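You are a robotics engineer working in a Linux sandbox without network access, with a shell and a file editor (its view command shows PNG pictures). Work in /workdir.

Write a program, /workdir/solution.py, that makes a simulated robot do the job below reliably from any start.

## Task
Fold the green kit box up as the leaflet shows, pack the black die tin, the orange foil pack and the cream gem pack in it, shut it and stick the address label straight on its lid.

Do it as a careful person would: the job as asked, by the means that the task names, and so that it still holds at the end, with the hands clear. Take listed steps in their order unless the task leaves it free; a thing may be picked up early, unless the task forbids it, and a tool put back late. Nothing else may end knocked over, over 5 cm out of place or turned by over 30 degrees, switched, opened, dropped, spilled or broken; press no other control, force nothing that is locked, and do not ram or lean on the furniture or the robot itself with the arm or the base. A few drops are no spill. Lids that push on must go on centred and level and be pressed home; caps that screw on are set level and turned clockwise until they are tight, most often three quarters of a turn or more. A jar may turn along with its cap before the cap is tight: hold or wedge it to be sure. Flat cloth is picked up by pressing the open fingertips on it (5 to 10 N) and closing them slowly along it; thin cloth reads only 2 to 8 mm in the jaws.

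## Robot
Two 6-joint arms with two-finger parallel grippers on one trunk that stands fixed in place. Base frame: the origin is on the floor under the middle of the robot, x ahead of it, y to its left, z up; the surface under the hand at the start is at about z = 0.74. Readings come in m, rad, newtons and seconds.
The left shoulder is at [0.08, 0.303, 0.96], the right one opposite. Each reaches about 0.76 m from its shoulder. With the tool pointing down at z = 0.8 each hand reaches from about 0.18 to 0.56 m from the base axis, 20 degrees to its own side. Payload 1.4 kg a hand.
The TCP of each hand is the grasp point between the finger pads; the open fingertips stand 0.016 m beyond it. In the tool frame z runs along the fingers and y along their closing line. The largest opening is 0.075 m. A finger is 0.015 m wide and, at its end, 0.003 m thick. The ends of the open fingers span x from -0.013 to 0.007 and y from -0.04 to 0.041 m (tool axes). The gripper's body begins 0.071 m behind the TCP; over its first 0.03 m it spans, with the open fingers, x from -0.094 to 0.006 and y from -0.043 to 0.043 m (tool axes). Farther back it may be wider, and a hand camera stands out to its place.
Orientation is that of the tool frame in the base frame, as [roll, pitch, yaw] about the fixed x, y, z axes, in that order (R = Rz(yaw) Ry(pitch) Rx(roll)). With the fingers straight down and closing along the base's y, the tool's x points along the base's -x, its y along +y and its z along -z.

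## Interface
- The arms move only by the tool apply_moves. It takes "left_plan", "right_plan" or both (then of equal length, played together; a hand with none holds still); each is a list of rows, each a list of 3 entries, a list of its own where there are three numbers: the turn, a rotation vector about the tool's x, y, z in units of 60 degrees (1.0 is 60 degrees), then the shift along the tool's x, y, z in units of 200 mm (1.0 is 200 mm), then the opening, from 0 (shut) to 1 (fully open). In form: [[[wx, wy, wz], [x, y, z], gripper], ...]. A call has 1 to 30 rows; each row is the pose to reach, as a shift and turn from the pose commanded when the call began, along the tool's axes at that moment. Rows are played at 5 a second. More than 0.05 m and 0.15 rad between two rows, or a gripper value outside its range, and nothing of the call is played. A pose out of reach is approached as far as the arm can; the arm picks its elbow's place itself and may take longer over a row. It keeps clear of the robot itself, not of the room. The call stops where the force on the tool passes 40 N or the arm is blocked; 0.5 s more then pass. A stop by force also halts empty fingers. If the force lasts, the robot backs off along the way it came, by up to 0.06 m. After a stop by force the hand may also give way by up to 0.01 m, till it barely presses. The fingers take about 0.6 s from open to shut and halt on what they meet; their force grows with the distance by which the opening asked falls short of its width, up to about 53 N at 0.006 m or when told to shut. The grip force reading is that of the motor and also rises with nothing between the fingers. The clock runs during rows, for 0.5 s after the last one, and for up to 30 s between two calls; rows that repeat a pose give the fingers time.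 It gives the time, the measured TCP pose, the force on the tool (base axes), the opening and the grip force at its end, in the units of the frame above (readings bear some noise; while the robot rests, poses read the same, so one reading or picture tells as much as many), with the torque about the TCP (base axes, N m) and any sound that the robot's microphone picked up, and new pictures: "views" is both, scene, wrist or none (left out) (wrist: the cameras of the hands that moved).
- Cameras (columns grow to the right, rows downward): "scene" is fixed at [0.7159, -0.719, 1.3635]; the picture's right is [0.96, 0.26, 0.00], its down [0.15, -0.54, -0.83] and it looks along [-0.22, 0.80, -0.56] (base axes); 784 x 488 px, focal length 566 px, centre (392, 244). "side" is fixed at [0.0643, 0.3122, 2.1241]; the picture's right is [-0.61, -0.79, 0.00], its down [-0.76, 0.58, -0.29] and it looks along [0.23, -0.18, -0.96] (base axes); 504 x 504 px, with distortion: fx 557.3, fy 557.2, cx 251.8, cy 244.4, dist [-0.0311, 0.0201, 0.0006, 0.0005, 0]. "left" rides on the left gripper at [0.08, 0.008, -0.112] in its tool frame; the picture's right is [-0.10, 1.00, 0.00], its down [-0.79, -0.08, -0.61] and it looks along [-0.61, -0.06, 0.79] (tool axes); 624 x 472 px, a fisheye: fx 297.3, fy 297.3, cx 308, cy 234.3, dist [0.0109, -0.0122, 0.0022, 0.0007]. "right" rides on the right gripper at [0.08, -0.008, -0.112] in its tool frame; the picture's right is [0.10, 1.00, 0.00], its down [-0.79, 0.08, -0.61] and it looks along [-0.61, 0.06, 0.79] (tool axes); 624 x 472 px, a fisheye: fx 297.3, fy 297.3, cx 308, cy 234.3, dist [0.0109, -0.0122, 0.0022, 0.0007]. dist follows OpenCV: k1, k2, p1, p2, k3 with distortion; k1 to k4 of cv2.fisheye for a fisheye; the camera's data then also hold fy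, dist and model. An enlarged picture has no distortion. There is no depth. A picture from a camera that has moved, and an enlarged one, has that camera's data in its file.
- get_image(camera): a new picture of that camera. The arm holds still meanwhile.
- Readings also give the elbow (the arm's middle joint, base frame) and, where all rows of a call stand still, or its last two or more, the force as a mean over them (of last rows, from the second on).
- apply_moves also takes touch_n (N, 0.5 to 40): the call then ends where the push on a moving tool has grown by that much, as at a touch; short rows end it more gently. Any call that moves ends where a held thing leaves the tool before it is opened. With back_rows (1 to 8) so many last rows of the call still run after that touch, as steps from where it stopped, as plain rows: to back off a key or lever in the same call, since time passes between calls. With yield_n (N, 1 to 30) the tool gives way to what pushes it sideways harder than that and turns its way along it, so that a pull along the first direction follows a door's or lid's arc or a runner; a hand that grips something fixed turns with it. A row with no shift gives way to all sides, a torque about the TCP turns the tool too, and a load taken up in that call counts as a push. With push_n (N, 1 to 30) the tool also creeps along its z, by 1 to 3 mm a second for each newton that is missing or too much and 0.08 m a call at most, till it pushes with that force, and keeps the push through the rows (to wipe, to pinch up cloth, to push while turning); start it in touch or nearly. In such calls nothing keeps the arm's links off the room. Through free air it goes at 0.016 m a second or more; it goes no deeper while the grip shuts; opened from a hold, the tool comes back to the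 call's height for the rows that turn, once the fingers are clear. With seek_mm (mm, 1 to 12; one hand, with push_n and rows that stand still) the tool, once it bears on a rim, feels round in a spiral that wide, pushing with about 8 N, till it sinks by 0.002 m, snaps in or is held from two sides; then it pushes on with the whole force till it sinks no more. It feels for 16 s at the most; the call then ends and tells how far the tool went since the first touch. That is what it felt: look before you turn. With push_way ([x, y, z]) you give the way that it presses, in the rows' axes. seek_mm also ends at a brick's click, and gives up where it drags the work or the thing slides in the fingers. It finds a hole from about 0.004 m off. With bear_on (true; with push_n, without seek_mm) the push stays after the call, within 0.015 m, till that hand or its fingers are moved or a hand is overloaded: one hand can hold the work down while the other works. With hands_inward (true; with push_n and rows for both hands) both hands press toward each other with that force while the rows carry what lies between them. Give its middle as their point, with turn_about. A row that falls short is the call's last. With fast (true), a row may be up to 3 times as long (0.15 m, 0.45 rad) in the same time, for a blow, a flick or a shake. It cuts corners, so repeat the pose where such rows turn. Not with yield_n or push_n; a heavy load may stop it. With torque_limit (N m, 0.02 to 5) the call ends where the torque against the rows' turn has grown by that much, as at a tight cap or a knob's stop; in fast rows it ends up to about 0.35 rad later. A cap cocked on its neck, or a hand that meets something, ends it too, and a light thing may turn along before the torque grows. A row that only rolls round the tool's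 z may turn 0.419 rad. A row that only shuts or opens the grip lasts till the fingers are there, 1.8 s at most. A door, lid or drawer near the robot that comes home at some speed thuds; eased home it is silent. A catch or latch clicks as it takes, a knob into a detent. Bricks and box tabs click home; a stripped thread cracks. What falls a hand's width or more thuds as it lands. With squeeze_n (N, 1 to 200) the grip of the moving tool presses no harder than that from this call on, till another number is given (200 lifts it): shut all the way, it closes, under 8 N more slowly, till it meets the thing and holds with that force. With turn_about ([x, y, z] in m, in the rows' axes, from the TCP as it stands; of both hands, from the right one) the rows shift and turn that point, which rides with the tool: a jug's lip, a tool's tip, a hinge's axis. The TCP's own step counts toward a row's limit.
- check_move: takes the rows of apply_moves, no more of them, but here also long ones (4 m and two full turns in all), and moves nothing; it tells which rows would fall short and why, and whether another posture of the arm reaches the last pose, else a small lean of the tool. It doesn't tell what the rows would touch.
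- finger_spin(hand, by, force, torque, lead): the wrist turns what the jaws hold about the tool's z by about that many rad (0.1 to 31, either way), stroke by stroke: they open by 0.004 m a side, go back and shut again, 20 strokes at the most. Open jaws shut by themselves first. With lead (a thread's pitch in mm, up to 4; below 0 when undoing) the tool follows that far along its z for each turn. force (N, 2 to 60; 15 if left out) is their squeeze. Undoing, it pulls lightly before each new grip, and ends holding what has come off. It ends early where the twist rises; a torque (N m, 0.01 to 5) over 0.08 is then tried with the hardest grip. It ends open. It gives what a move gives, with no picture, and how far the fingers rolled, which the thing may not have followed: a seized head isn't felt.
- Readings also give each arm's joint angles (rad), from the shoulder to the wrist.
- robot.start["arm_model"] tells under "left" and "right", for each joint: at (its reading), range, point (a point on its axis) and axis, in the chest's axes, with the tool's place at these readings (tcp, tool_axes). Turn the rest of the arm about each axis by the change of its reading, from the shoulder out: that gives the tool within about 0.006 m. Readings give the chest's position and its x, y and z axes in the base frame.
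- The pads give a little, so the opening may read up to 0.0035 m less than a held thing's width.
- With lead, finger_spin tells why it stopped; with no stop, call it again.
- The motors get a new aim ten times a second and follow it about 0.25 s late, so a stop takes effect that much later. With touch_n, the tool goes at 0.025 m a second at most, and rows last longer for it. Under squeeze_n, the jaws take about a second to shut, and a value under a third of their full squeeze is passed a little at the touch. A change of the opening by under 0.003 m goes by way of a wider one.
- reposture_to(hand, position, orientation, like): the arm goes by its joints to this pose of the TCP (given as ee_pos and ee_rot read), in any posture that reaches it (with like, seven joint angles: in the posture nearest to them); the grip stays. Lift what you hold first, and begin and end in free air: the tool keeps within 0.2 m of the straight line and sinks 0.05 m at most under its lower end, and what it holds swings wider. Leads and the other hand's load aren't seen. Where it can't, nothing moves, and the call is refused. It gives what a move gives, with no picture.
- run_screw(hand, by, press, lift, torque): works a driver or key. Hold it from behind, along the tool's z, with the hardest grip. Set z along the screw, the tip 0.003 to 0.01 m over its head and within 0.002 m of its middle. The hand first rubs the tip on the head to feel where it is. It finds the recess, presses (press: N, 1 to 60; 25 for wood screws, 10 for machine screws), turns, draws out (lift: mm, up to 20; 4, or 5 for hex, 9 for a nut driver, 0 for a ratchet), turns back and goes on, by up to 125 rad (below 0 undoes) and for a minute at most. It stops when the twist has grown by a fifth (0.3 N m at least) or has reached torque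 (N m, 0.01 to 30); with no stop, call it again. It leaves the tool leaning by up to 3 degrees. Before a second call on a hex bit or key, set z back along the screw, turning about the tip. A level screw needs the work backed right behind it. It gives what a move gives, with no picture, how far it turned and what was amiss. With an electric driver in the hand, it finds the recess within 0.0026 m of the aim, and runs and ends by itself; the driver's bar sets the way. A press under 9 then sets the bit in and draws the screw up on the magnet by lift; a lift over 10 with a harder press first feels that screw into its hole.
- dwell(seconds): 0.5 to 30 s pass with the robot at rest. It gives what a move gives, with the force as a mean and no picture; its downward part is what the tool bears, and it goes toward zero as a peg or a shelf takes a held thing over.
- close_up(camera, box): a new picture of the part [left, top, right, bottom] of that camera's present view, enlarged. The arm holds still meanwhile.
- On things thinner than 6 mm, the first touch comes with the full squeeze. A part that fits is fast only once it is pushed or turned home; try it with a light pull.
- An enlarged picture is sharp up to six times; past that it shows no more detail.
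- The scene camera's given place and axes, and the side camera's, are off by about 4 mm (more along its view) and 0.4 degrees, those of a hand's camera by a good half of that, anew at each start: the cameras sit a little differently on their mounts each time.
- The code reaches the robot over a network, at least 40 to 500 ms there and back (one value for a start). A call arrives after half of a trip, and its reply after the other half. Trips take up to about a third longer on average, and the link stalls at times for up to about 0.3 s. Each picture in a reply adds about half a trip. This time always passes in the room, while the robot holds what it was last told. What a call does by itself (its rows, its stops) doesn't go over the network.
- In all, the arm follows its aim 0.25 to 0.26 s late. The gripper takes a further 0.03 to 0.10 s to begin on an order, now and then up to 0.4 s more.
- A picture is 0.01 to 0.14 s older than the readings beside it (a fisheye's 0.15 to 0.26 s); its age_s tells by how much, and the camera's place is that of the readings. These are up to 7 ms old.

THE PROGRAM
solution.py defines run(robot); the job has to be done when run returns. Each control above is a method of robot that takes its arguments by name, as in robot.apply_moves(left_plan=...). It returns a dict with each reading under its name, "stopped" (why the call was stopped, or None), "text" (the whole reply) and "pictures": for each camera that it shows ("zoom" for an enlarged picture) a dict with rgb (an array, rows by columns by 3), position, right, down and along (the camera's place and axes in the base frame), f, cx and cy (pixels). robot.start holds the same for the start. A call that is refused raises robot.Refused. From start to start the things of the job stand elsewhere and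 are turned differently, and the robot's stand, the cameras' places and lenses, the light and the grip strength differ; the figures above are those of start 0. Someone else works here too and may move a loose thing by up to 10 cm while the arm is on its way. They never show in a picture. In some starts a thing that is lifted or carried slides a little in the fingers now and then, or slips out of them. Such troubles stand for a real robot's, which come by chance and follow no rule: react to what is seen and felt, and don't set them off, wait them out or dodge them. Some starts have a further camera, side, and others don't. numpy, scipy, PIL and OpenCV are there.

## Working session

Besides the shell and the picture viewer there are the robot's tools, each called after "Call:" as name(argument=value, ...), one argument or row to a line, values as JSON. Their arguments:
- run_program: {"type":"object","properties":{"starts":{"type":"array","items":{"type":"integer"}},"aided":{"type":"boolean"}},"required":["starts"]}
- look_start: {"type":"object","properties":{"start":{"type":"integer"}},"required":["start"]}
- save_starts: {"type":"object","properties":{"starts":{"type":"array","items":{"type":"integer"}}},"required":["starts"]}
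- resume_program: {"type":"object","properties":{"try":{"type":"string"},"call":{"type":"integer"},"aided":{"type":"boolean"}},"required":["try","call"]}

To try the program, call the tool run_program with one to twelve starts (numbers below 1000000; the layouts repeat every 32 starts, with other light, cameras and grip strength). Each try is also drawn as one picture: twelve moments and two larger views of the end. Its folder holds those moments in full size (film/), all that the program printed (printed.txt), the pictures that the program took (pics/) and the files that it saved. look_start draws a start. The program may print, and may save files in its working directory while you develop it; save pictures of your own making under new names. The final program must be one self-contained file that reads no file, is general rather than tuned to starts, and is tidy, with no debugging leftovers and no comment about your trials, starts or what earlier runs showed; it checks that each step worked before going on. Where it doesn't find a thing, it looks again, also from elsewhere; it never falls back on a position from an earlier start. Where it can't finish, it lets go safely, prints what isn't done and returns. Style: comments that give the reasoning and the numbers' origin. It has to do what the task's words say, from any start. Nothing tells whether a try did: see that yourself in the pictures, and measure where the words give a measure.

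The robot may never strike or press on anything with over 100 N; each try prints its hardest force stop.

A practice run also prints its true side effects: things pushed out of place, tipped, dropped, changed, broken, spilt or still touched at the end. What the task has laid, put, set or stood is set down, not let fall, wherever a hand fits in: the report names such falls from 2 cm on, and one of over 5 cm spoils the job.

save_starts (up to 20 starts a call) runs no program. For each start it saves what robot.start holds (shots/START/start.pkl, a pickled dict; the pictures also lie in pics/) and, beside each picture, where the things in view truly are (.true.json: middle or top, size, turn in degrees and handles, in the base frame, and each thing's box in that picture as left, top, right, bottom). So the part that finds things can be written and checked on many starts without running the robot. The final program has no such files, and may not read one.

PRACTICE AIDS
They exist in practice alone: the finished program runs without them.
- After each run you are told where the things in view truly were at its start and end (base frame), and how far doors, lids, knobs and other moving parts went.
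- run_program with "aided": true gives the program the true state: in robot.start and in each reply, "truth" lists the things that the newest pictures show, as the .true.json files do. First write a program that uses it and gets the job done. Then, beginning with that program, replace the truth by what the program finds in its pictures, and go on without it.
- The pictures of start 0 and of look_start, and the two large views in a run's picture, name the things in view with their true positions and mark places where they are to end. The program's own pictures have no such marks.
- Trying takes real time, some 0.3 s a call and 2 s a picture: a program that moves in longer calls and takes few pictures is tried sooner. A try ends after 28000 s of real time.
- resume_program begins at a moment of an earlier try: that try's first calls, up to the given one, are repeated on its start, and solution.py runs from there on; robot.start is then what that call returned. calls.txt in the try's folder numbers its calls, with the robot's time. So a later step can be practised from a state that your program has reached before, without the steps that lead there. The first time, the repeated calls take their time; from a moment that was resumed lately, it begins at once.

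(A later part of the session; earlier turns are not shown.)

```bash
cd /workdir; for d in runs/098_* runs/099_* runs/100_*; do echo -n "${d:5} "; sed -n '/== place_blank/,/== prise_sides/p' $d/log.txt | grep -A4 'prise . (-\?208' | awk '/prise . \(-?208/{n++; if(n%2==0){printf "%s %s %s ",$4,$6,$NF; getline; printf "> %s %s %s | ",$6,$7,$NF}} /look/{printf "%s ",$NF}'; echo; done | cut -c1-200; grep -h ' look ' runs/100_*/log.txt | grep ' lid ' | awk '{for(i=1;i<=NF;i++) if($i=="lid"||$i=="flap") printf "%s %s ",$i,$(i+1); printf "| "; if(NR%3==0) print ""}'
```

```text
098_start11 R e(1.4,0.5,-3) w67.9 > e(-0.7,0.7,-3.8) r0 w61.4 | 15/15 L e(-2.6,0.1,-1.9) w62.6 > e(2.7,0.8,-1.1) r1 w62.3 | 13/14 
098_start12 R e(1.4,-0,-2.7) w68.8 > e(-1.1,1.1,-3.3) r0 w62.9 | 13/14 L e(-0.8,-0.4,-1.9) w67.4 > e(0.8,0.2,-2.8) r1 w63.3 | 15/16 
098_start14 R e(-0.1,1.6,-2.7) w68.2 > e(-2.7,0.5,-4.2) r1 w62.9 | 14/15 L e(0.4,-0.2,-1.1) w70.3 > e(1.7,0.5,-2.1) r1 w68.2 | 14/13 
098_start15 R e(0.8,1.4,-3.1) w67.1 > e(-1.7,1.3,-4.4) r1 w63.2 | 14/16 L e(-1.3,-0.7,-1.7) w68.3 > e(0.6,-0,-2.3) r0 w62.8 | 14/15 
098_start16 R e(1.6,-2.2,-2.6) w63.8 > e(-2.5,-0.7,-3.2) r8 w63.6 | 9/11 R e(1.8,-0.6,-2.5) w66.0 > e(-0.7,1.4,-3.5) r8 w61.9 | 17/19 L e(0.1,-0.3,-1.7) w65.0 > e(2.9,-0.1,-2) r1 w63.1 | 13/15 
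098_start17 R e(1,-0.2,-2.7) w70.3 > e(-2.1,-1,-3.1) r1 w68.3 | 12/12 L e(-0.4,-0.8,-1.8) w68.3 > e(1.2,-0,-2.8) r0 w62.6 | 15/15 
098_start19 R e(1,0.3,-2.3) w68.6 > e(-1.2,0.3,-3.7) r0 w62.9 | 14/15 L e(-1.7,-0.7,-1) w64.0 > e(2.1,-1,-1.1) r1 w63.7 | 15/15 
098_start33 R e(-0.4,0.2,-3.4) w68.4 > e(-1.6,-1.2,-3) r10 w63.2 | 9/10 R e(2.1,1.9,-3.4) w64.4 > e(-2.4,1.2,-1.9) r10 w62.2 | 16/17 L e(-1.5,0.3,-1.9) w67.0 > e(2.7,1.3,-3.9) r1 w58.4 | 0/1 L e(-0.9,
098_start39 R e(0.7,0.6,-2.4) w67.3 > e(-1.4,0.3,-3) r3 w63.1 | 12/14 L e(-0.8,0.8,-1.7) w66.1 > e(1.8,1,-2) r1 w63.5 | 15/15 
098_start41 R e(1.4,-0.3,-2.7) w68.8 > e(-0.2,0.1,-3.2) r5 w63.4 | 14/13 L e(-0.8,-1,-1.9) w65.5 > e(2.4,0.1,-2.4) r1 w63.7 | 14/14 
098_start42 R e(2.3,0.7,-2.6) w62.4 > e(-3.1,1.5,-1.3) r4 w62.1 | 10/12 R e(0.5,0.1,-2.7) w64.8 > e(-3.2,0.7,-3) r4 w62.4 | 20/22 L e(-0.6,-0.4,-2.6) w65.7 > e(3.1,-0.2,-2.8) r1 w63.3 | 13/14 
098_start5 R e(0.3,1.4,-2.3) w67.4 > e(-2.4,0.7,-3.4) r1 w63.5 | 13/14 L e(-1.5,-2.1,-1.4) w63.7 > e(2.8,-1.3,-1.5) r2 w63.5 | 13/15 
099_start12 R e(1.1,-0.1,-2.5) w69.2 > e(-0.9,1.2,-3.3) r0 w63.1 | 13/14 L e(-0.7,-0.4,-1.8) w67.6 > e(0.7,0.3,-2.7) r1 w63.5 | 14/16 
099_start13 R e(2.4,-1.3,-2.8) w65.2 > e(-2,-1.1,-2.9) r3 w63.7 | 12/14 L e(-1.7,-0.2,-2.6) w65.2 > e(1.4,1,-2.7) r1 w63.4 | 14/14 
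099_start16 R e(1.4,-1.8,-3) w68.2 > e(0.1,-1.5,-4.4) r8 w63.1 | 8/10 R e(1.9,-1,-2.8) w64.1 > e(-2,-0,-3.7) r9 w62.6 | 17/19 L e(-0.3,0,-2) w66.5 > e(4.1,0.5,-4.6) r1 w57.8 | 1/2 L e(-1.8,0.9,-2.1) w
099_start18 
099_start3 R e(1.1,0,-2.6) w69.8 > e(-2,0.7,-2.8) r1 w67.3 | 14/14 L e(-1.1,-2,-1.1) w68.8 > e(1.6,-1.5,-2.8) r0 w63.0 | 14/15 
099_start32 R e(2.3,-0.3,-3.6) w63.9 > e(-3.4,1.1,-3.6) r4 w63.5 | 11/13 L e(-1.6,0.1,-2.2) w66.3 > e(0.6,0.2,-3.3) r0 w63.5 | 15/16 
099_start33 R e(2.5,1,-3) w65.2 > e(-1.7,0.5,-2.1) r8 w63.0 | 8/9 R e(1.3,0.2,-3.1) w64.4 > e(-3,0.1,-2.5) r8 w62.8 | 17/17 L e(-0.7,0.7,-1.8) w68.0 > e(3.6,1.3,-4) r1 w58.0 | 0/1 L e(-1,0.7,-1.6) w67
099_start34 R e(1.7,0.2,-1.7) w68.8 > e(-1,0.4,-3.4) r0 w62.8 | 14/15 L e(-2.5,-0.3,-1.6) w65.8 > e(1.2,0.5,-2.2) r1 w63.5 | 14/15 
099_start36 R e(0.2,0.7,-2.8) w66.3 > e(-3,1.2,-3.7) r1 w63.7 | 13/14 L e(-2.6,0.8,-1.7) w68.3 > e(0.2,-0,-2.8) r0 w62.7 | 16/16 
099_start38 R e(1.8,2.3,-2.7) w68.3 > e(0.4,2.3,-4) r1 w63.4 | 14/15 L e(-0.3,0,-1) w66.6 > e(2.1,0.7,-2.2) r1 w63.2 | 3/5 L e(-0.8,-0.4,-0.8) w66.5 > e(2,-0.2,-1.7) r0 w63.6 | 16/17 
099_start5 R e(0.9,0.9,-2.5) w65.1 > e(-3.9,0.5,-3) r1 w63.3 | 14/16 L e(-1.2,-1.7,-1.1) w63.7 > e(3.2,-0.8,-0.8) r1 w63.5 | 14/15 
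099_start8 R e(1.5,0.1,-2.3) w63.5 > e(-2.4,0.5,-2.5) r1 w63.4 | 13/15 L e(-1.4,-0.7,-1.2) w68.3 > e(-0.1,-1.1,-1.5) r4 w63.5 | 15/14 
100_start16 R e(1.2,-1.3,-2.7) w68.4 > e(-1.3,0.3,-5.3) r10 w58.6 | -0/1 R e(0.7,-1.5,-3) w68.2 > e(-2.4,1,-5.7) r9 w58.3 | -0/1 R e(2.2,-1.9,-3.1) w67.9 > e(-0.8,0.5,-5.2) r9 w59.3 | 1/3 
100_start18 R e(1,0.9,-2.3) w68.1 > e(-1.3,2,-3.6) r1 w63.3 | 14/16 L e(-2.3,0,-1.2) w67.7 > e(0.6,0.4,-2.5) r1 w62.9 | 14/15 
100_start32 R e(2.2,-2.3,-3.4) w62.6 > e(-3,0.2,-2.5) r3 w62.6 | 9/11 R e(1.3,-2.2,-3.1) w64.2 > e(-3.2,0.1,-2.9) r3 w62.6 | 19/21 L e(-2,0.3,-2.3) w66.7 > e(0.1,0.7,-3) r1 w63.2 | 14/15 
100_start33 R e(2,0.7,-3.2) w65.0 > e(-1.9,0.8,-2.4) r8 w63.4 | 11/12 L e(-1.1,-0.7,-2) w68.0 > e(1.4,-0.3,-3.2) r1 w63.6 | 14/14 
100_start44 R e(2.2,0.5,-3) w66.2 > e(-0.5,1.5,-3) r2 w63.4 | 13/14 L e(0.4,1.1,-1.1) w68.6 > e(0.8,1.4,-2.4) r0 w63.0 | 15/15 
100_start45 R e(1.4,-1,-2.2) w68.0 > e(-0.8,-0.8,-2.9) r2 w63.3 | 13/14 L e(-0.8,-0.4,-1.6) w66.8 > e(1.8,0.6,-2) r1 w63.8 | 13/14 
100_start5 R e(1.4,1,-2.6) w63.7 > e(-4,1,-2.6) r1 w63.5 | 13/15 L e(-1.5,-2.1,-1.3) w63.5 > e(3.3,-1.3,-1.5) r1 w63.3 | 14/15 
100_start66 R e(2.2,0.6,-2.2) w65.4 > e(-1,0.9,-3.1) r0 w63.6 | 14/15 L e(-1.8,0.7,-2.1) w67.8 > e(0.7,0.6,-3.1) r1 w63.1 | 13/14 
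100_start67 R e(0.9,-0.8,-2.6) w69.2 > e(-0.3,0.5,-3.1) r0 w63.1 | 14/15 L e(-1.7,-2.2,-0.9) w70.1 > e(2,0.4,-2) r1 w67.6 | 16/15 
100_start68 R e(2,-2.6,-2) w66.2 > e(-1,-1.7,-3.1) r1 w63.6 | 13/15 L e(-1.5,0.7,-1.6) w66.2 > e(1.8,0.6,-2.7) r1 w63.4 | 14/15 
100_start73 
100_start8 R e(0.4,0.5,-2.2) w65.9 > e(-2.3,1,-2.6) r1 w63.6 | 14/15 L e(-1.8,-0.4,-0.8) w67.1 > e(-0.4,0.3,-1.1) r4 w63.6 | 14/14 
lid 1/? flap 65/? | lid 49/51 | lid 71/73 flap 106/97 | 
lid 97/? flap 95/? | lid 0/? flap 63/? | lid 45/46 | 
lid 71/72 flap 106/99 | lid 97/? flap 90/? | lid -2/? | 
lid 48/49 | lid 73/74 flap 106/98 | lid 97/? flap 90/? | 
lid 45/45 | lid 72/70 flap 103/98 | lid 97/? flap 90/? | 
lid 48/49 | lid 87/74 flap 106/98 | lid 97/? flap 90/? | 
lid 1/? flap 62/? | lid 47/48 | lid 72/73 flap 106/98 | 
lid 97/? flap 90/? | lid 49/49 | lid 73/74 flap 105/98 | 
lid 97/? flap 90/? | lid 46/47 | lid 73/75 flap 107/98 | 
lid 100/? flap 98/? | lid 1/? flap 63/? | lid 46/46 | 
lid 68/70 flap 99/98 | lid 97/? flap 102/? | lid 47/47 flap 30/62 | 
lid 70/72 flap 106/98 | lid 97/? flap 90/? | 
```

View /workdir/runs/100_start18/film.png

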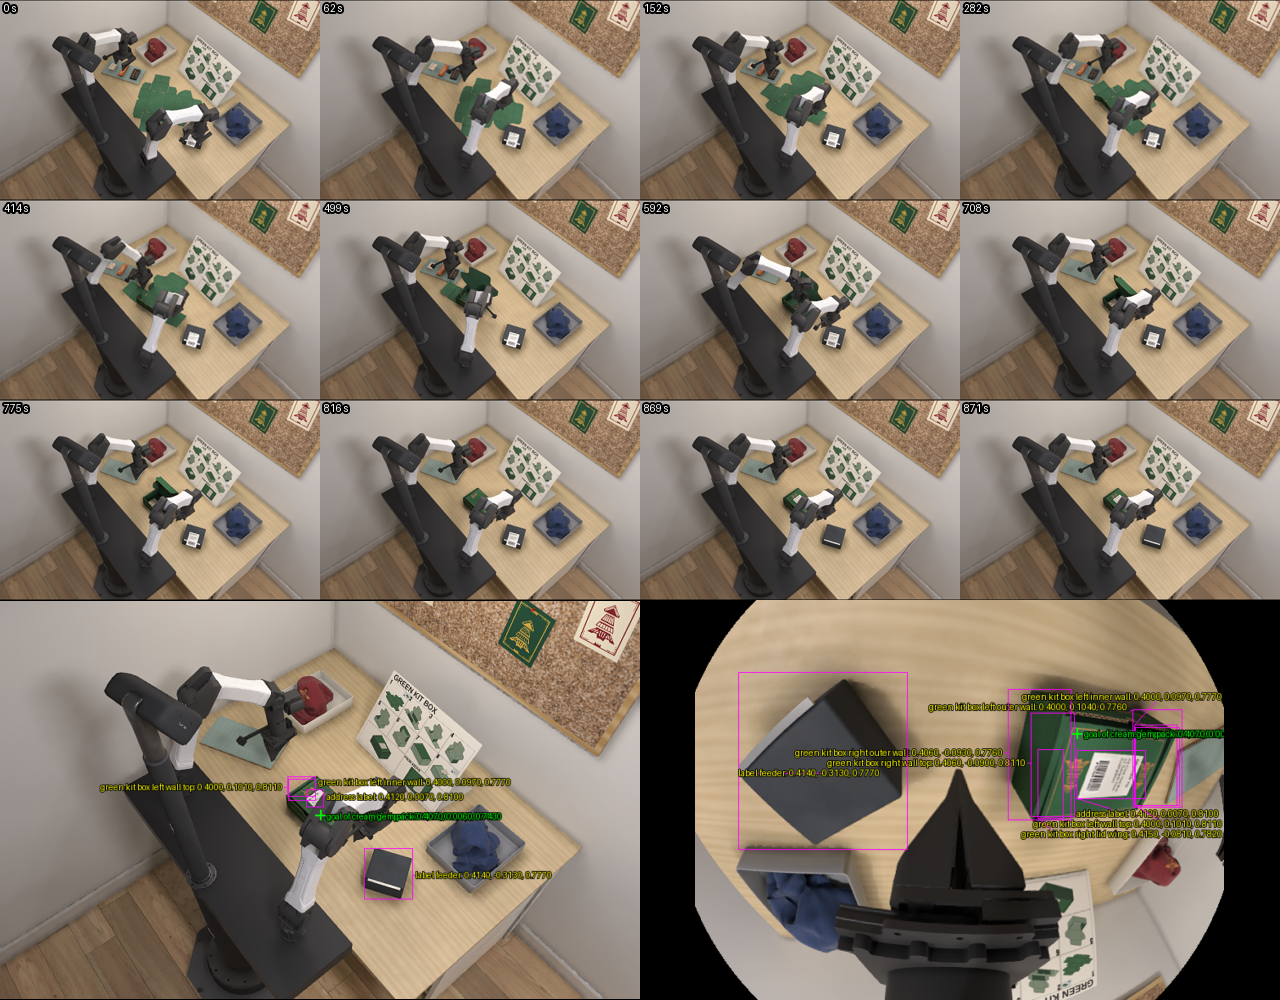

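```bash
cd /workdir; wc -l src/*.py; cat mk.sh
```

```text
   109 src/1_geo.py
   325 src/2_arm.py
   422 src/3_see.py
   383 src/4_job.py
   376 src/5_fold.py
   196 src/6_pack.py
   165 src/7_shut.py
   152 src/8_label.py
    36 src/9_run.py
  2164 total
#!/bin/bash
cd /workdir; cat src/[0-9]*.py > prog.py; mkdir -p bak; cp prog.py bak/$(date +%H%M%S).py; python -c "import prog"
```

```bash
cd /workdir; cat src/1_geo.py src/2_arm.py
```

```text
"""Fold the green kit box, pack its three goods, shut it and label its lid.

Lengths are in mm, angles in degrees and forces in N. The world is the robot's base frame
with z counted from the table top. The box's own frame has its origin in the middle of its
floor, x along its length and y toward its lid; the box is worked with its lid away from the
robot, so that its x points to the robot's right.

The arms are soft and their readings are some degrees off, so the program first measures both
arms against the flat blank. From then on a model of the box, a tree of panels and creases, is
fitted to the pictures after every step: it says where the box has drifted and whether the
step took.
"""
import re
from contextlib import suppress

import cv2
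import numpy as np

TABLE = 740.0  # height of the table top in the base frame
X, Y, Z = np.eye(3)


class Unfinished(Exception):
    """A step cannot be done; the text says which."""


class Blocked(Unfinished):
    """A move was stopped by force, or a pose is out of reach."""


class Dropped(Unfinished):
    """What a hand carried has left its fingers."""


# ---------------------------------------------------------------------------- geometry

def sin(angle):
    return np.sin(np.radians(angle))


def cos(angle):
    return np.cos(np.radians(angle))


def atan(y, x):
    return np.degrees(np.arctan2(y, x))


def wrap(angle):
    return (angle + 180) % 360 - 180


def norm(v):
    return np.linalg.norm(v, axis=-1)


def unit(v):
    v = np.asarray(v, float)
    return v / np.maximum(norm(v), 1e-9)[..., None]


def rotation(vector):
    return cv2.Rodrigues(np.radians(np.asarray(vector, float)))[0]


def rotation_vector(matrix):
    return np.degrees(cv2.Rodrigues(np.ascontiguousarray(matrix[:3, :3]))[0].ravel())


def pose(matrix=np.eye(3), place=(0, 0, 0)):
    result = np.eye(4)
    result[:3, :3], result[:3, 3] = matrix, place
    return result


def flat_pose(x, y, yaw, z=0):
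    return pose(rotation(Z * yaw), (x, y, z))


def yaw_of(frame):
    return atan(frame[1, 0], frame[0, 0])


def inverse(frame):
    return pose(frame[:3, :3].T, -frame[:3, :3].T @ frame[:3, 3])


def carry(frame, points):
    return np.asarray(points, float) @ frame[:3, :3].T + frame[:3, 3]


def twist(step, about=np.zeros(3)):
    """The motion that turns by step[:3] about a point and shifts by step[3:]."""
    turn = rotation(step[:3])
    return pose(turn, about - turn @ about + step[3:])


def difference(a, b):
    """The turn and the shift from pose a to pose b, in the axes of a."""
    step = inverse(a) @ b
    return np.r_[rotation_vector(step), step[:3, 3]]


def grid(xs, ys, z=0):
    """Points of a level plane, as a picture with x down its rows and y along them."""
    x, y = np.meshgrid(xs, ys, indexing='ij')
    return np.stack([x, y, np.full(x.shape, z)], -1).astype(float)


# ---------------------------------------------------------------------------- the arms

# The links as robot.start["arm_model"] gives them, with the upper arm upright, the forearm
# level and the fingers down: the step from each joint to the next, and the next one's axis.
LINKS = [((0, 0, 0), Z), ((20, 0, 220), Y), ((0, 0, 264), Y),
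         ((245, 0, 60), Y), ((0, 0, -74), X), ((0, 0, 0), Z)]
WRIST = np.array([-44, 0, -166.3])  # where the last two axes meet, in the tool frame
FLANGE = inverse(pose(np.diag([-1., 1, -1]), WRIST))
# The joints' ranges from that posture, less 2 degrees so that no row ends at a stop.
LOWEST = np.array([-140, -86, -86, -176, -86, -116])
HIGHEST = np.array([140, 116, 83, -4, 86, 116])
# N mm a degree, measured by pressing on the table. The wrist is the soft part: a fingertip
# gives way sideways by 3.5 mm a newton.
STIFFNESS = np.radians([370, 370, 370, 19, 16, 12]) * 1000
TIP = (0, 0, 16)  # the end of the shut fingers, in the tool frame
PALM = (6, 0, -64)  # the edge of the rack between the fingers' roots
JAWS = 75  # the largest opening

# Balls that cover a hand, as x, y, z and radius in the tool frame. They tell what the robot
# hides in a picture. A finger's y counts from its pad.
FINGER_BALLS = np.array([(0, 1, 10, 9), (-7, 3, -3, 15), (-14, 6, -19, 22),
                         (-9, 15, -46, 25), (-42, 12, -44, 22), (-72, 12, -58, 22)], float)
BODY_BALLS = np.array([(-16, 26, -80, 27), (-16, -26, -80, 27), (-70, 26, -80, 30),
                       (-70, -26, -80, 30), (-44, 0, -120, 42), (-44, 0, -170, 48),
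                       (20, 0, -128, 17), (52, 0, -128, 17), (94, 0, -126, 32)], float)

# What separates an arm's readings from the truth, and how large each part may be expected to
# be: the joints' zeros, their sag per N m, their play, the turn and shift of the arm's foot
# and those of its camera's mount (the last from the task's "good half" of 0.4 deg and 4 mm).
ZEROS, SAG, PLAY, FOOT, MOUNT = (slice(i, i + 6) for i in range(0, 30, 6))
ERROR_SIZES = np.repeat([2, 2, 0.3, 0.3, 0.3, 0.3, 0.4, 4, 0.2, 2], 3)


def camera_pose(picture):
    axes = np.array([picture[axis] for axis in ('right', 'down', 'along')]).T
    return pose(rotation(rotation_vector(axes)), np.array(picture['position']) * 1000 - Z * TABLE)


class Goal:
    """A true tool pose with an opening, and the force that a point of the tool is to exert."""

    def __init__(self, tool, width=None, force=(0, 0, 0), point=TIP):
        self.tool, self.width = tool, width
        self.force, self.point = np.array(force, float), np.array(point, float)

    def but(self, **changes):
        return Goal(**{**vars(self), **changes})

    def shifted(self, shift):
        return self.but(tool=pose(place=shift) @ self.tool)

    def backed(self, distance):
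        return self.shifted(-self.tool[:3, 2] * distance)

    def toward(self, other, part):
        step = difference(self.tool, other.tool) * part
        share = part if self.force.any() and other.force.any() else float(other.force.any())
        return Goal(self.tool @ twist(step), self.width + (other.width - self.width) * part,
                    self.force + (other.force - self.force) * part,
                    self.point + (other.point - self.point) * share)


class Arm:
    """One arm: its kinematics, its errors, its last readings and what it was last told."""

    def __init__(self, name, reply):
        self.name = name
        self.side = 1 if name == 'right' else -1  # its side along the box's x
        self.foot = np.array([60, -300 * self.side, 0.])
        self.errors = np.zeros(len(ERROR_SIZES))
        self.read(reply)
        self.mount = inverse(self.reading) @ camera_pose(reply['pictures'][name])
        self.settle()

    def read(self, reply):
        roll, pitch, yaw = np.degrees(reply[self.name + '_ee_rot'])
        self.reading = pose(rotation(Z * yaw) @ rotation(Y * pitch) @ rotation(X * roll),
                            np.array(reply[self.name + '_ee_pos']) * 1000 - Z * TABLE)
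        self.width = reply[self.name + '_width'] * 1000
        self.force = np.array(reply[self.name + '_wrist_force'])

    def settle(self):
        """At the start and after a stop the robot's command is about where the tool stands."""
        width = self.goal.width if hasattr(self, 'goal') else min(self.width, JAWS)
        self.command, self.goal, self.synced = self.reading, Goal(self.tool, width), False

    @property
    def tool(self):
        return self.truth(self.reading)

    def chain(self, joints):
        """The tool's pose, and each joint's place and axis."""
        turn, place, places, axes = np.eye(3), self.foot, [], []
        for (step, axis), angle in zip(LINKS, joints):
            place = place + turn @ step
            places.append(place)
            axes.append(turn @ axis)
            turn = turn @ rotation(axis * angle)
        return pose(turn, place) @ FLANGE, np.array(places), np.array(axes)

    def joints(self, tool):
        """The joint angles for a tool pose, and by how much it is out of reach (0 if not)."""
        wrist = carry(tool, WRIST) - self.foot
        swing = atan(wrist[1], wrist[0])
        fingers = rotation(-Z * swing) @ tool[:3, 2]
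        pitch, yaw = atan(-fingers[0], -fingers[2]), np.degrees(np.arcsin(fingers[1].clip(-1, 1)))
        (out, _, up), (_, _, upper), (ahead, _, crank), (_, _, drop) = (s for s, _ in LINKS[1:5])
        x = np.hypot(*wrist[:2]) - out - drop * sin(pitch)
        z = wrist[2] - up - drop * cos(pitch)
        fore = np.hypot(ahead, crank)
        span = (x * x + z * z - upper ** 2 - fore ** 2) / (2 * upper * fore)
        bend = np.degrees(np.arccos(np.clip(span, -1, 1)))
        shoulder = atan(x, z) - atan(fore * sin(bend), upper + fore * cos(bend))
        elbow = bend - atan(ahead, crank)
        hand = rotation(Z * swing) @ rotation(Y * pitch) @ rotation(X * yaw)
        roll = yaw_of(hand.T @ tool[:3, :3] @ FLANGE[:3, :3].T)
        joints = np.array([swing, shoulder, elbow, pitch - shoulder - elbow, yaw, roll])
        excess = np.maximum(0, np.maximum(LOWEST - joints, joints - HIGHEST)).sum()
        # Near full stretch the tool ends centimetres off its command, and with the fourth joint
        # near its stop that begins sooner.
        return joints, excess + 100 * max(0, span - 0.92) + max(0, min(joints[3] + 11, -elbow - 36))

    def posture(self, reading):
        """The joint angles at a reading, and the torques of the arm's own weight in N m."""
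        joints = self.joints(reading)[0]
        tool, places, axes = self.chain(joints)
        # Rough masses of a light arm, each with the last joint that carries it. The fitted
        # sag takes up their scale.
        masses = [((places[1] + places[2]) / 2, 0.6, 1), (places[2], 0.6, 1),
                  ((places[2] + places[3]) / 2, 0.5, 2), (places[3], 0.45, 2),
                  (places[4], 0.8, 3), (carry(tool, (-30, 0, -90)), 0.6, 5)]
        torques = np.zeros(6)
        for place, mass, last in masses:
            lever = place - places
            turning = axes[:, 1] * lever[:, 0] - axes[:, 0] * lever[:, 1]
            torques[:last + 1] += 0.00981 * mass * turning[:last + 1]
        return joints, torques

    def bent(self, posture, errors):
        """The true tool pose in a posture."""
        joints, torques = posture
        joints = (joints + errors[ZEROS] + errors[SAG] * torques
                  + errors[PLAY] * np.tanh(torques / 0.1))
        return twist(errors[FOOT], self.foot + Z * 180) @ self.chain(joints)[0]

    def truth(self, reading):
        return self.bent(self.posture(reading), self.errors)

    def reading_for(self, tool):
        """What the arm reads when its tool truly has this pose."""
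        reading = tool
        for _ in range(3):
            posture = self.posture(reading)
            reading = tool @ inverse(self.bent(posture, self.errors)) @ self.chain(posture[0])[0]
        return reading

    def reaches(self, *goals, spare=0):
        """Whether these goals are in reach, with so many degrees to spare in each joint."""
        postures = (self.joints(self.reading_for(goal.tool)) for goal in goals)
        return all(excess == 0 and np.minimum(joints - LOWEST, HIGHEST - joints).min() >= spare
                   for joints, excess in postures)

    def between(self, start, end, part):
        """A goal on the way. The last joint cannot turn right round, so wide turns go by the joints."""
        goal = start.toward(end, part)
        first, last = self.joints(start.tool)[0], self.joints(end.tool)[0]
        if abs(first[5] - last[5]) > 120 and part < 1:
            goal.tool[:3, :3] = self.chain(first + (last - first) * part)[0][:3, :3]
        return goal

    def command_for(self, goal):
        """The pose to command for a goal: corrected, within reach, and set off by its force."""
        reading = self.reading_for(goal.tool)
        point = carry(reading, goal.point)
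        joints, excess = self.joints(reading)
        # At the edge of its reach the tool leans about its working point, by 25 degrees at most.
        across = rotation(Z * joints[0]) @ Y
        for _ in range(25):
            if excess == 0:
                break
            leans = [twist(np.r_[way * axis, 0, 0, 0], point) @ reading
                     for axis in (across, Z) for way in (1, -1)]
            reading = min(leans, key=lambda lean: self.joints(lean)[1])
            joints, excess = self.joints(reading)
        if excess:
            raise Blocked(f'the {self.name} arm does not reach {point.round()}')
        # The joints are springs: a force comes from commanding each one past its place.
        _, places, axes = self.chain(joints)
        torques = (axes * np.cross(point - places, goal.force)).sum(1)
        return self.chain(np.clip(joints + torques / STIFFNESS, LOWEST - 1, HIGHEST + 1))[0]

    def balls(self, goal=None):
        """Centres and radii of balls that cover the arm, as it stands or at a goal."""
        tool, width = (goal.tool, goal.width) if goal else (self.tool, self.width)
        finger = FINGER_BALLS + (0, width / 2, 0, 0)
        hand = np.vstack([finger, finger * (1, -1, 1, 1), BODY_BALLS])
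        _, places, axes = self.chain(self.joints(self.reading_for(tool))[0])
        links = [places[i] + (places[i + 1] - places[i]) * part
                 for i in (1, 2) for part in np.linspace(0, 1, 6)]
        links = np.array(links + [places[4] + axes[4] * 66])  # and the wrist's motor
        return (np.vstack([carry(tool, hand[:, :3]), links]),
                np.r_[hand[:, 3], np.full(len(links), 55)])


class Rig:
    """Both arms, moved together through goals in true poses."""

    def __init__(self, robot):
        self.robot = robot
        self.left, self.right = Arm('left', robot.start), Arm('right', robot.start)
        self.arms = (self.left, self.right)
        self.scene_error = np.eye(4)
        self.clicks, self.still = 0, True
        self.carriers = {'left': self.left, 'right': self.right, 'scene': None}
        self.gains = {camera: View(robot.start['pictures'][camera], self, arm, 1).cast()
                      for camera, arm in self.carriers.items()}

    def other(self, arm):
        return self.left if arm is self.right else self.right

    def call(self, control, **arguments):
        reply = getattr(self.robot, control)(**arguments)
        self.still = control == 'dwell'
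        for arm in self.arms:
            arm.read(reply)
        heard = re.search(r'heard:(.*)', reply['text'])
        self.clicks += heard[1].count('click') if heard else 0
        return reply

    def wait(self, seconds):
        self.call('dwell', seconds=seconds)

    def rows(self, paths, step):
        """Cut paths into rows that the robot takes: for each its leg, goals and commands."""
        goals = {arm: arm.goal for arm in paths}
        rows = [(0, goals, {arm: arm.command for arm in paths})]
        for leg in range(max(map(len, paths.values()))):
            ends = {arm: path[min(leg, len(path) - 1)] for arm, path in paths.items()}
            ends = {arm: end if end.width is not None else end.but(width=goals[arm].width)
                    for arm, end in ends.items()}
            gaps = [difference(goals[arm].tool, ends[arm].tool) for arm in paths]
            count = max(max(norm(gap[3:]) / step, norm(gap[:3]) / 7.5) for gap in gaps)
            parts = list(np.linspace(0, 1, max(1, int(np.ceil(count - 1e-6))) + 1)[1:])
            done = 0
            while parts:
                between = {arm: arm.between(goals[arm], ends[arm], parts[0]) for arm in paths}
                commands = {arm: arm.command_for(between[arm]) for arm in paths}
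                gaps = [difference(rows[-1][2][arm], commands[arm]) for arm in paths]
                # A row may span 50 mm and 8.6 degrees; a change of force counts toward that.
                if all(norm(gap[3:]) < 49 and norm(gap[:3]) < 8.5 for gap in gaps):
                    rows.append((leg, between, commands))
                    done = parts.pop(0)
                elif parts[0] - done > 1e-3:
                    parts.insert(0, (done + parts[0]) / 2)
                else:
                    raise Blocked('a path leaves the reach of its arm')
            goals = ends
        return rows[1:]

    def play(self, rows, options):
        """Play rows; if the robot stops, give the reason and the leg that it was on."""
        for first in range(0, len(rows), 30):
            batch, plans = rows[first:first + 30], {}
            for _, goals, commands in batch:
                for arm, command in commands.items():
                    step = difference(arm.command, command)
                    plans.setdefault(arm.name + '_plan', []).append(
                        [(step[:3] / 60).tolist(), (step[3:] / 200).tolist(),
                         float(np.clip(goals[arm].width / JAWS, 0, 1))])
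            reply = self.call('apply_moves', **plans, **options)
            # A row at which the robot would meet itself ends the call just as a stop does.
            short = re.search(r'\w+ hand out of reach.*', reply['text'])
            stop = reply['stopped'] or short and short[0]
            row = re.search(r'row (\d+)', stop or '')
            leg, goals, commands = batch[min(int(row[1]), len(batch)) - 1 if row else -1]
            for arm in commands:
                arm.goal, arm.command = goals[arm], commands[arm]
            if stop:
                for arm in self.arms:
                    arm.settle()
                return stop, leg
        return None, None

    def go(self, paths, step=40, rest=0, carrying=False, **options):
        """Move arms along their lists of goals, by step mm a row, then rest for some rows."""
        holding = {arm: [arm.goal] for arm in self.arms if arm not in paths}
        for _ in range(4):
            rows = self.rows(paths, step)
            stop, leg = self.play(rows + rows[-1:] * rest, options)
            if stop is None:
                return
            if 'left the tool' not in stop:
                break
            if carrying:
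                raise Dropped(stop)
            # Card that slides out of the jaws also ends a call. Go on from there, and renew
            # the push of the other hand, which any stop takes away.
            paths = {**{arm: path[min(leg, len(path) - 1):] for arm, path in paths.items()},
                     **holding}
        raise Blocked(stop)

    def sync(self, arm):
        """In free air, command a pose outright, since rows only count from the last command."""
        if arm.synced:
            return
        matrix, place = arm.command[:3, :3], (arm.command[:3, 3] + Z * TABLE) / 1000
        angles = [atan(matrix[2, 1], matrix[2, 2]), -np.degrees(np.arcsin(matrix[2, 0])),
                  yaw_of(matrix)]
        try:
            reply = self.call('reposture_to', hand=arm.name, position=place.tolist(),
                              orientation=np.radians(angles).tolist())
        except self.robot.Refused:
            return
        arm.synced = not reply['stopped']

    def view(self, camera):
        if not self.still:  # a picture is older than its readings, so let the arms come to rest
            self.wait(0.5)
        picture = self.robot.get_image(camera=camera)['pictures'][camera]
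        arm = self.carriers[camera]
        if arm:  # a picture comes without readings, but its camera's place is one
            arm.reading = camera_pose(picture) @ inverse(arm.mount)
        return View(picture, self, arm, self.gains[camera])
```

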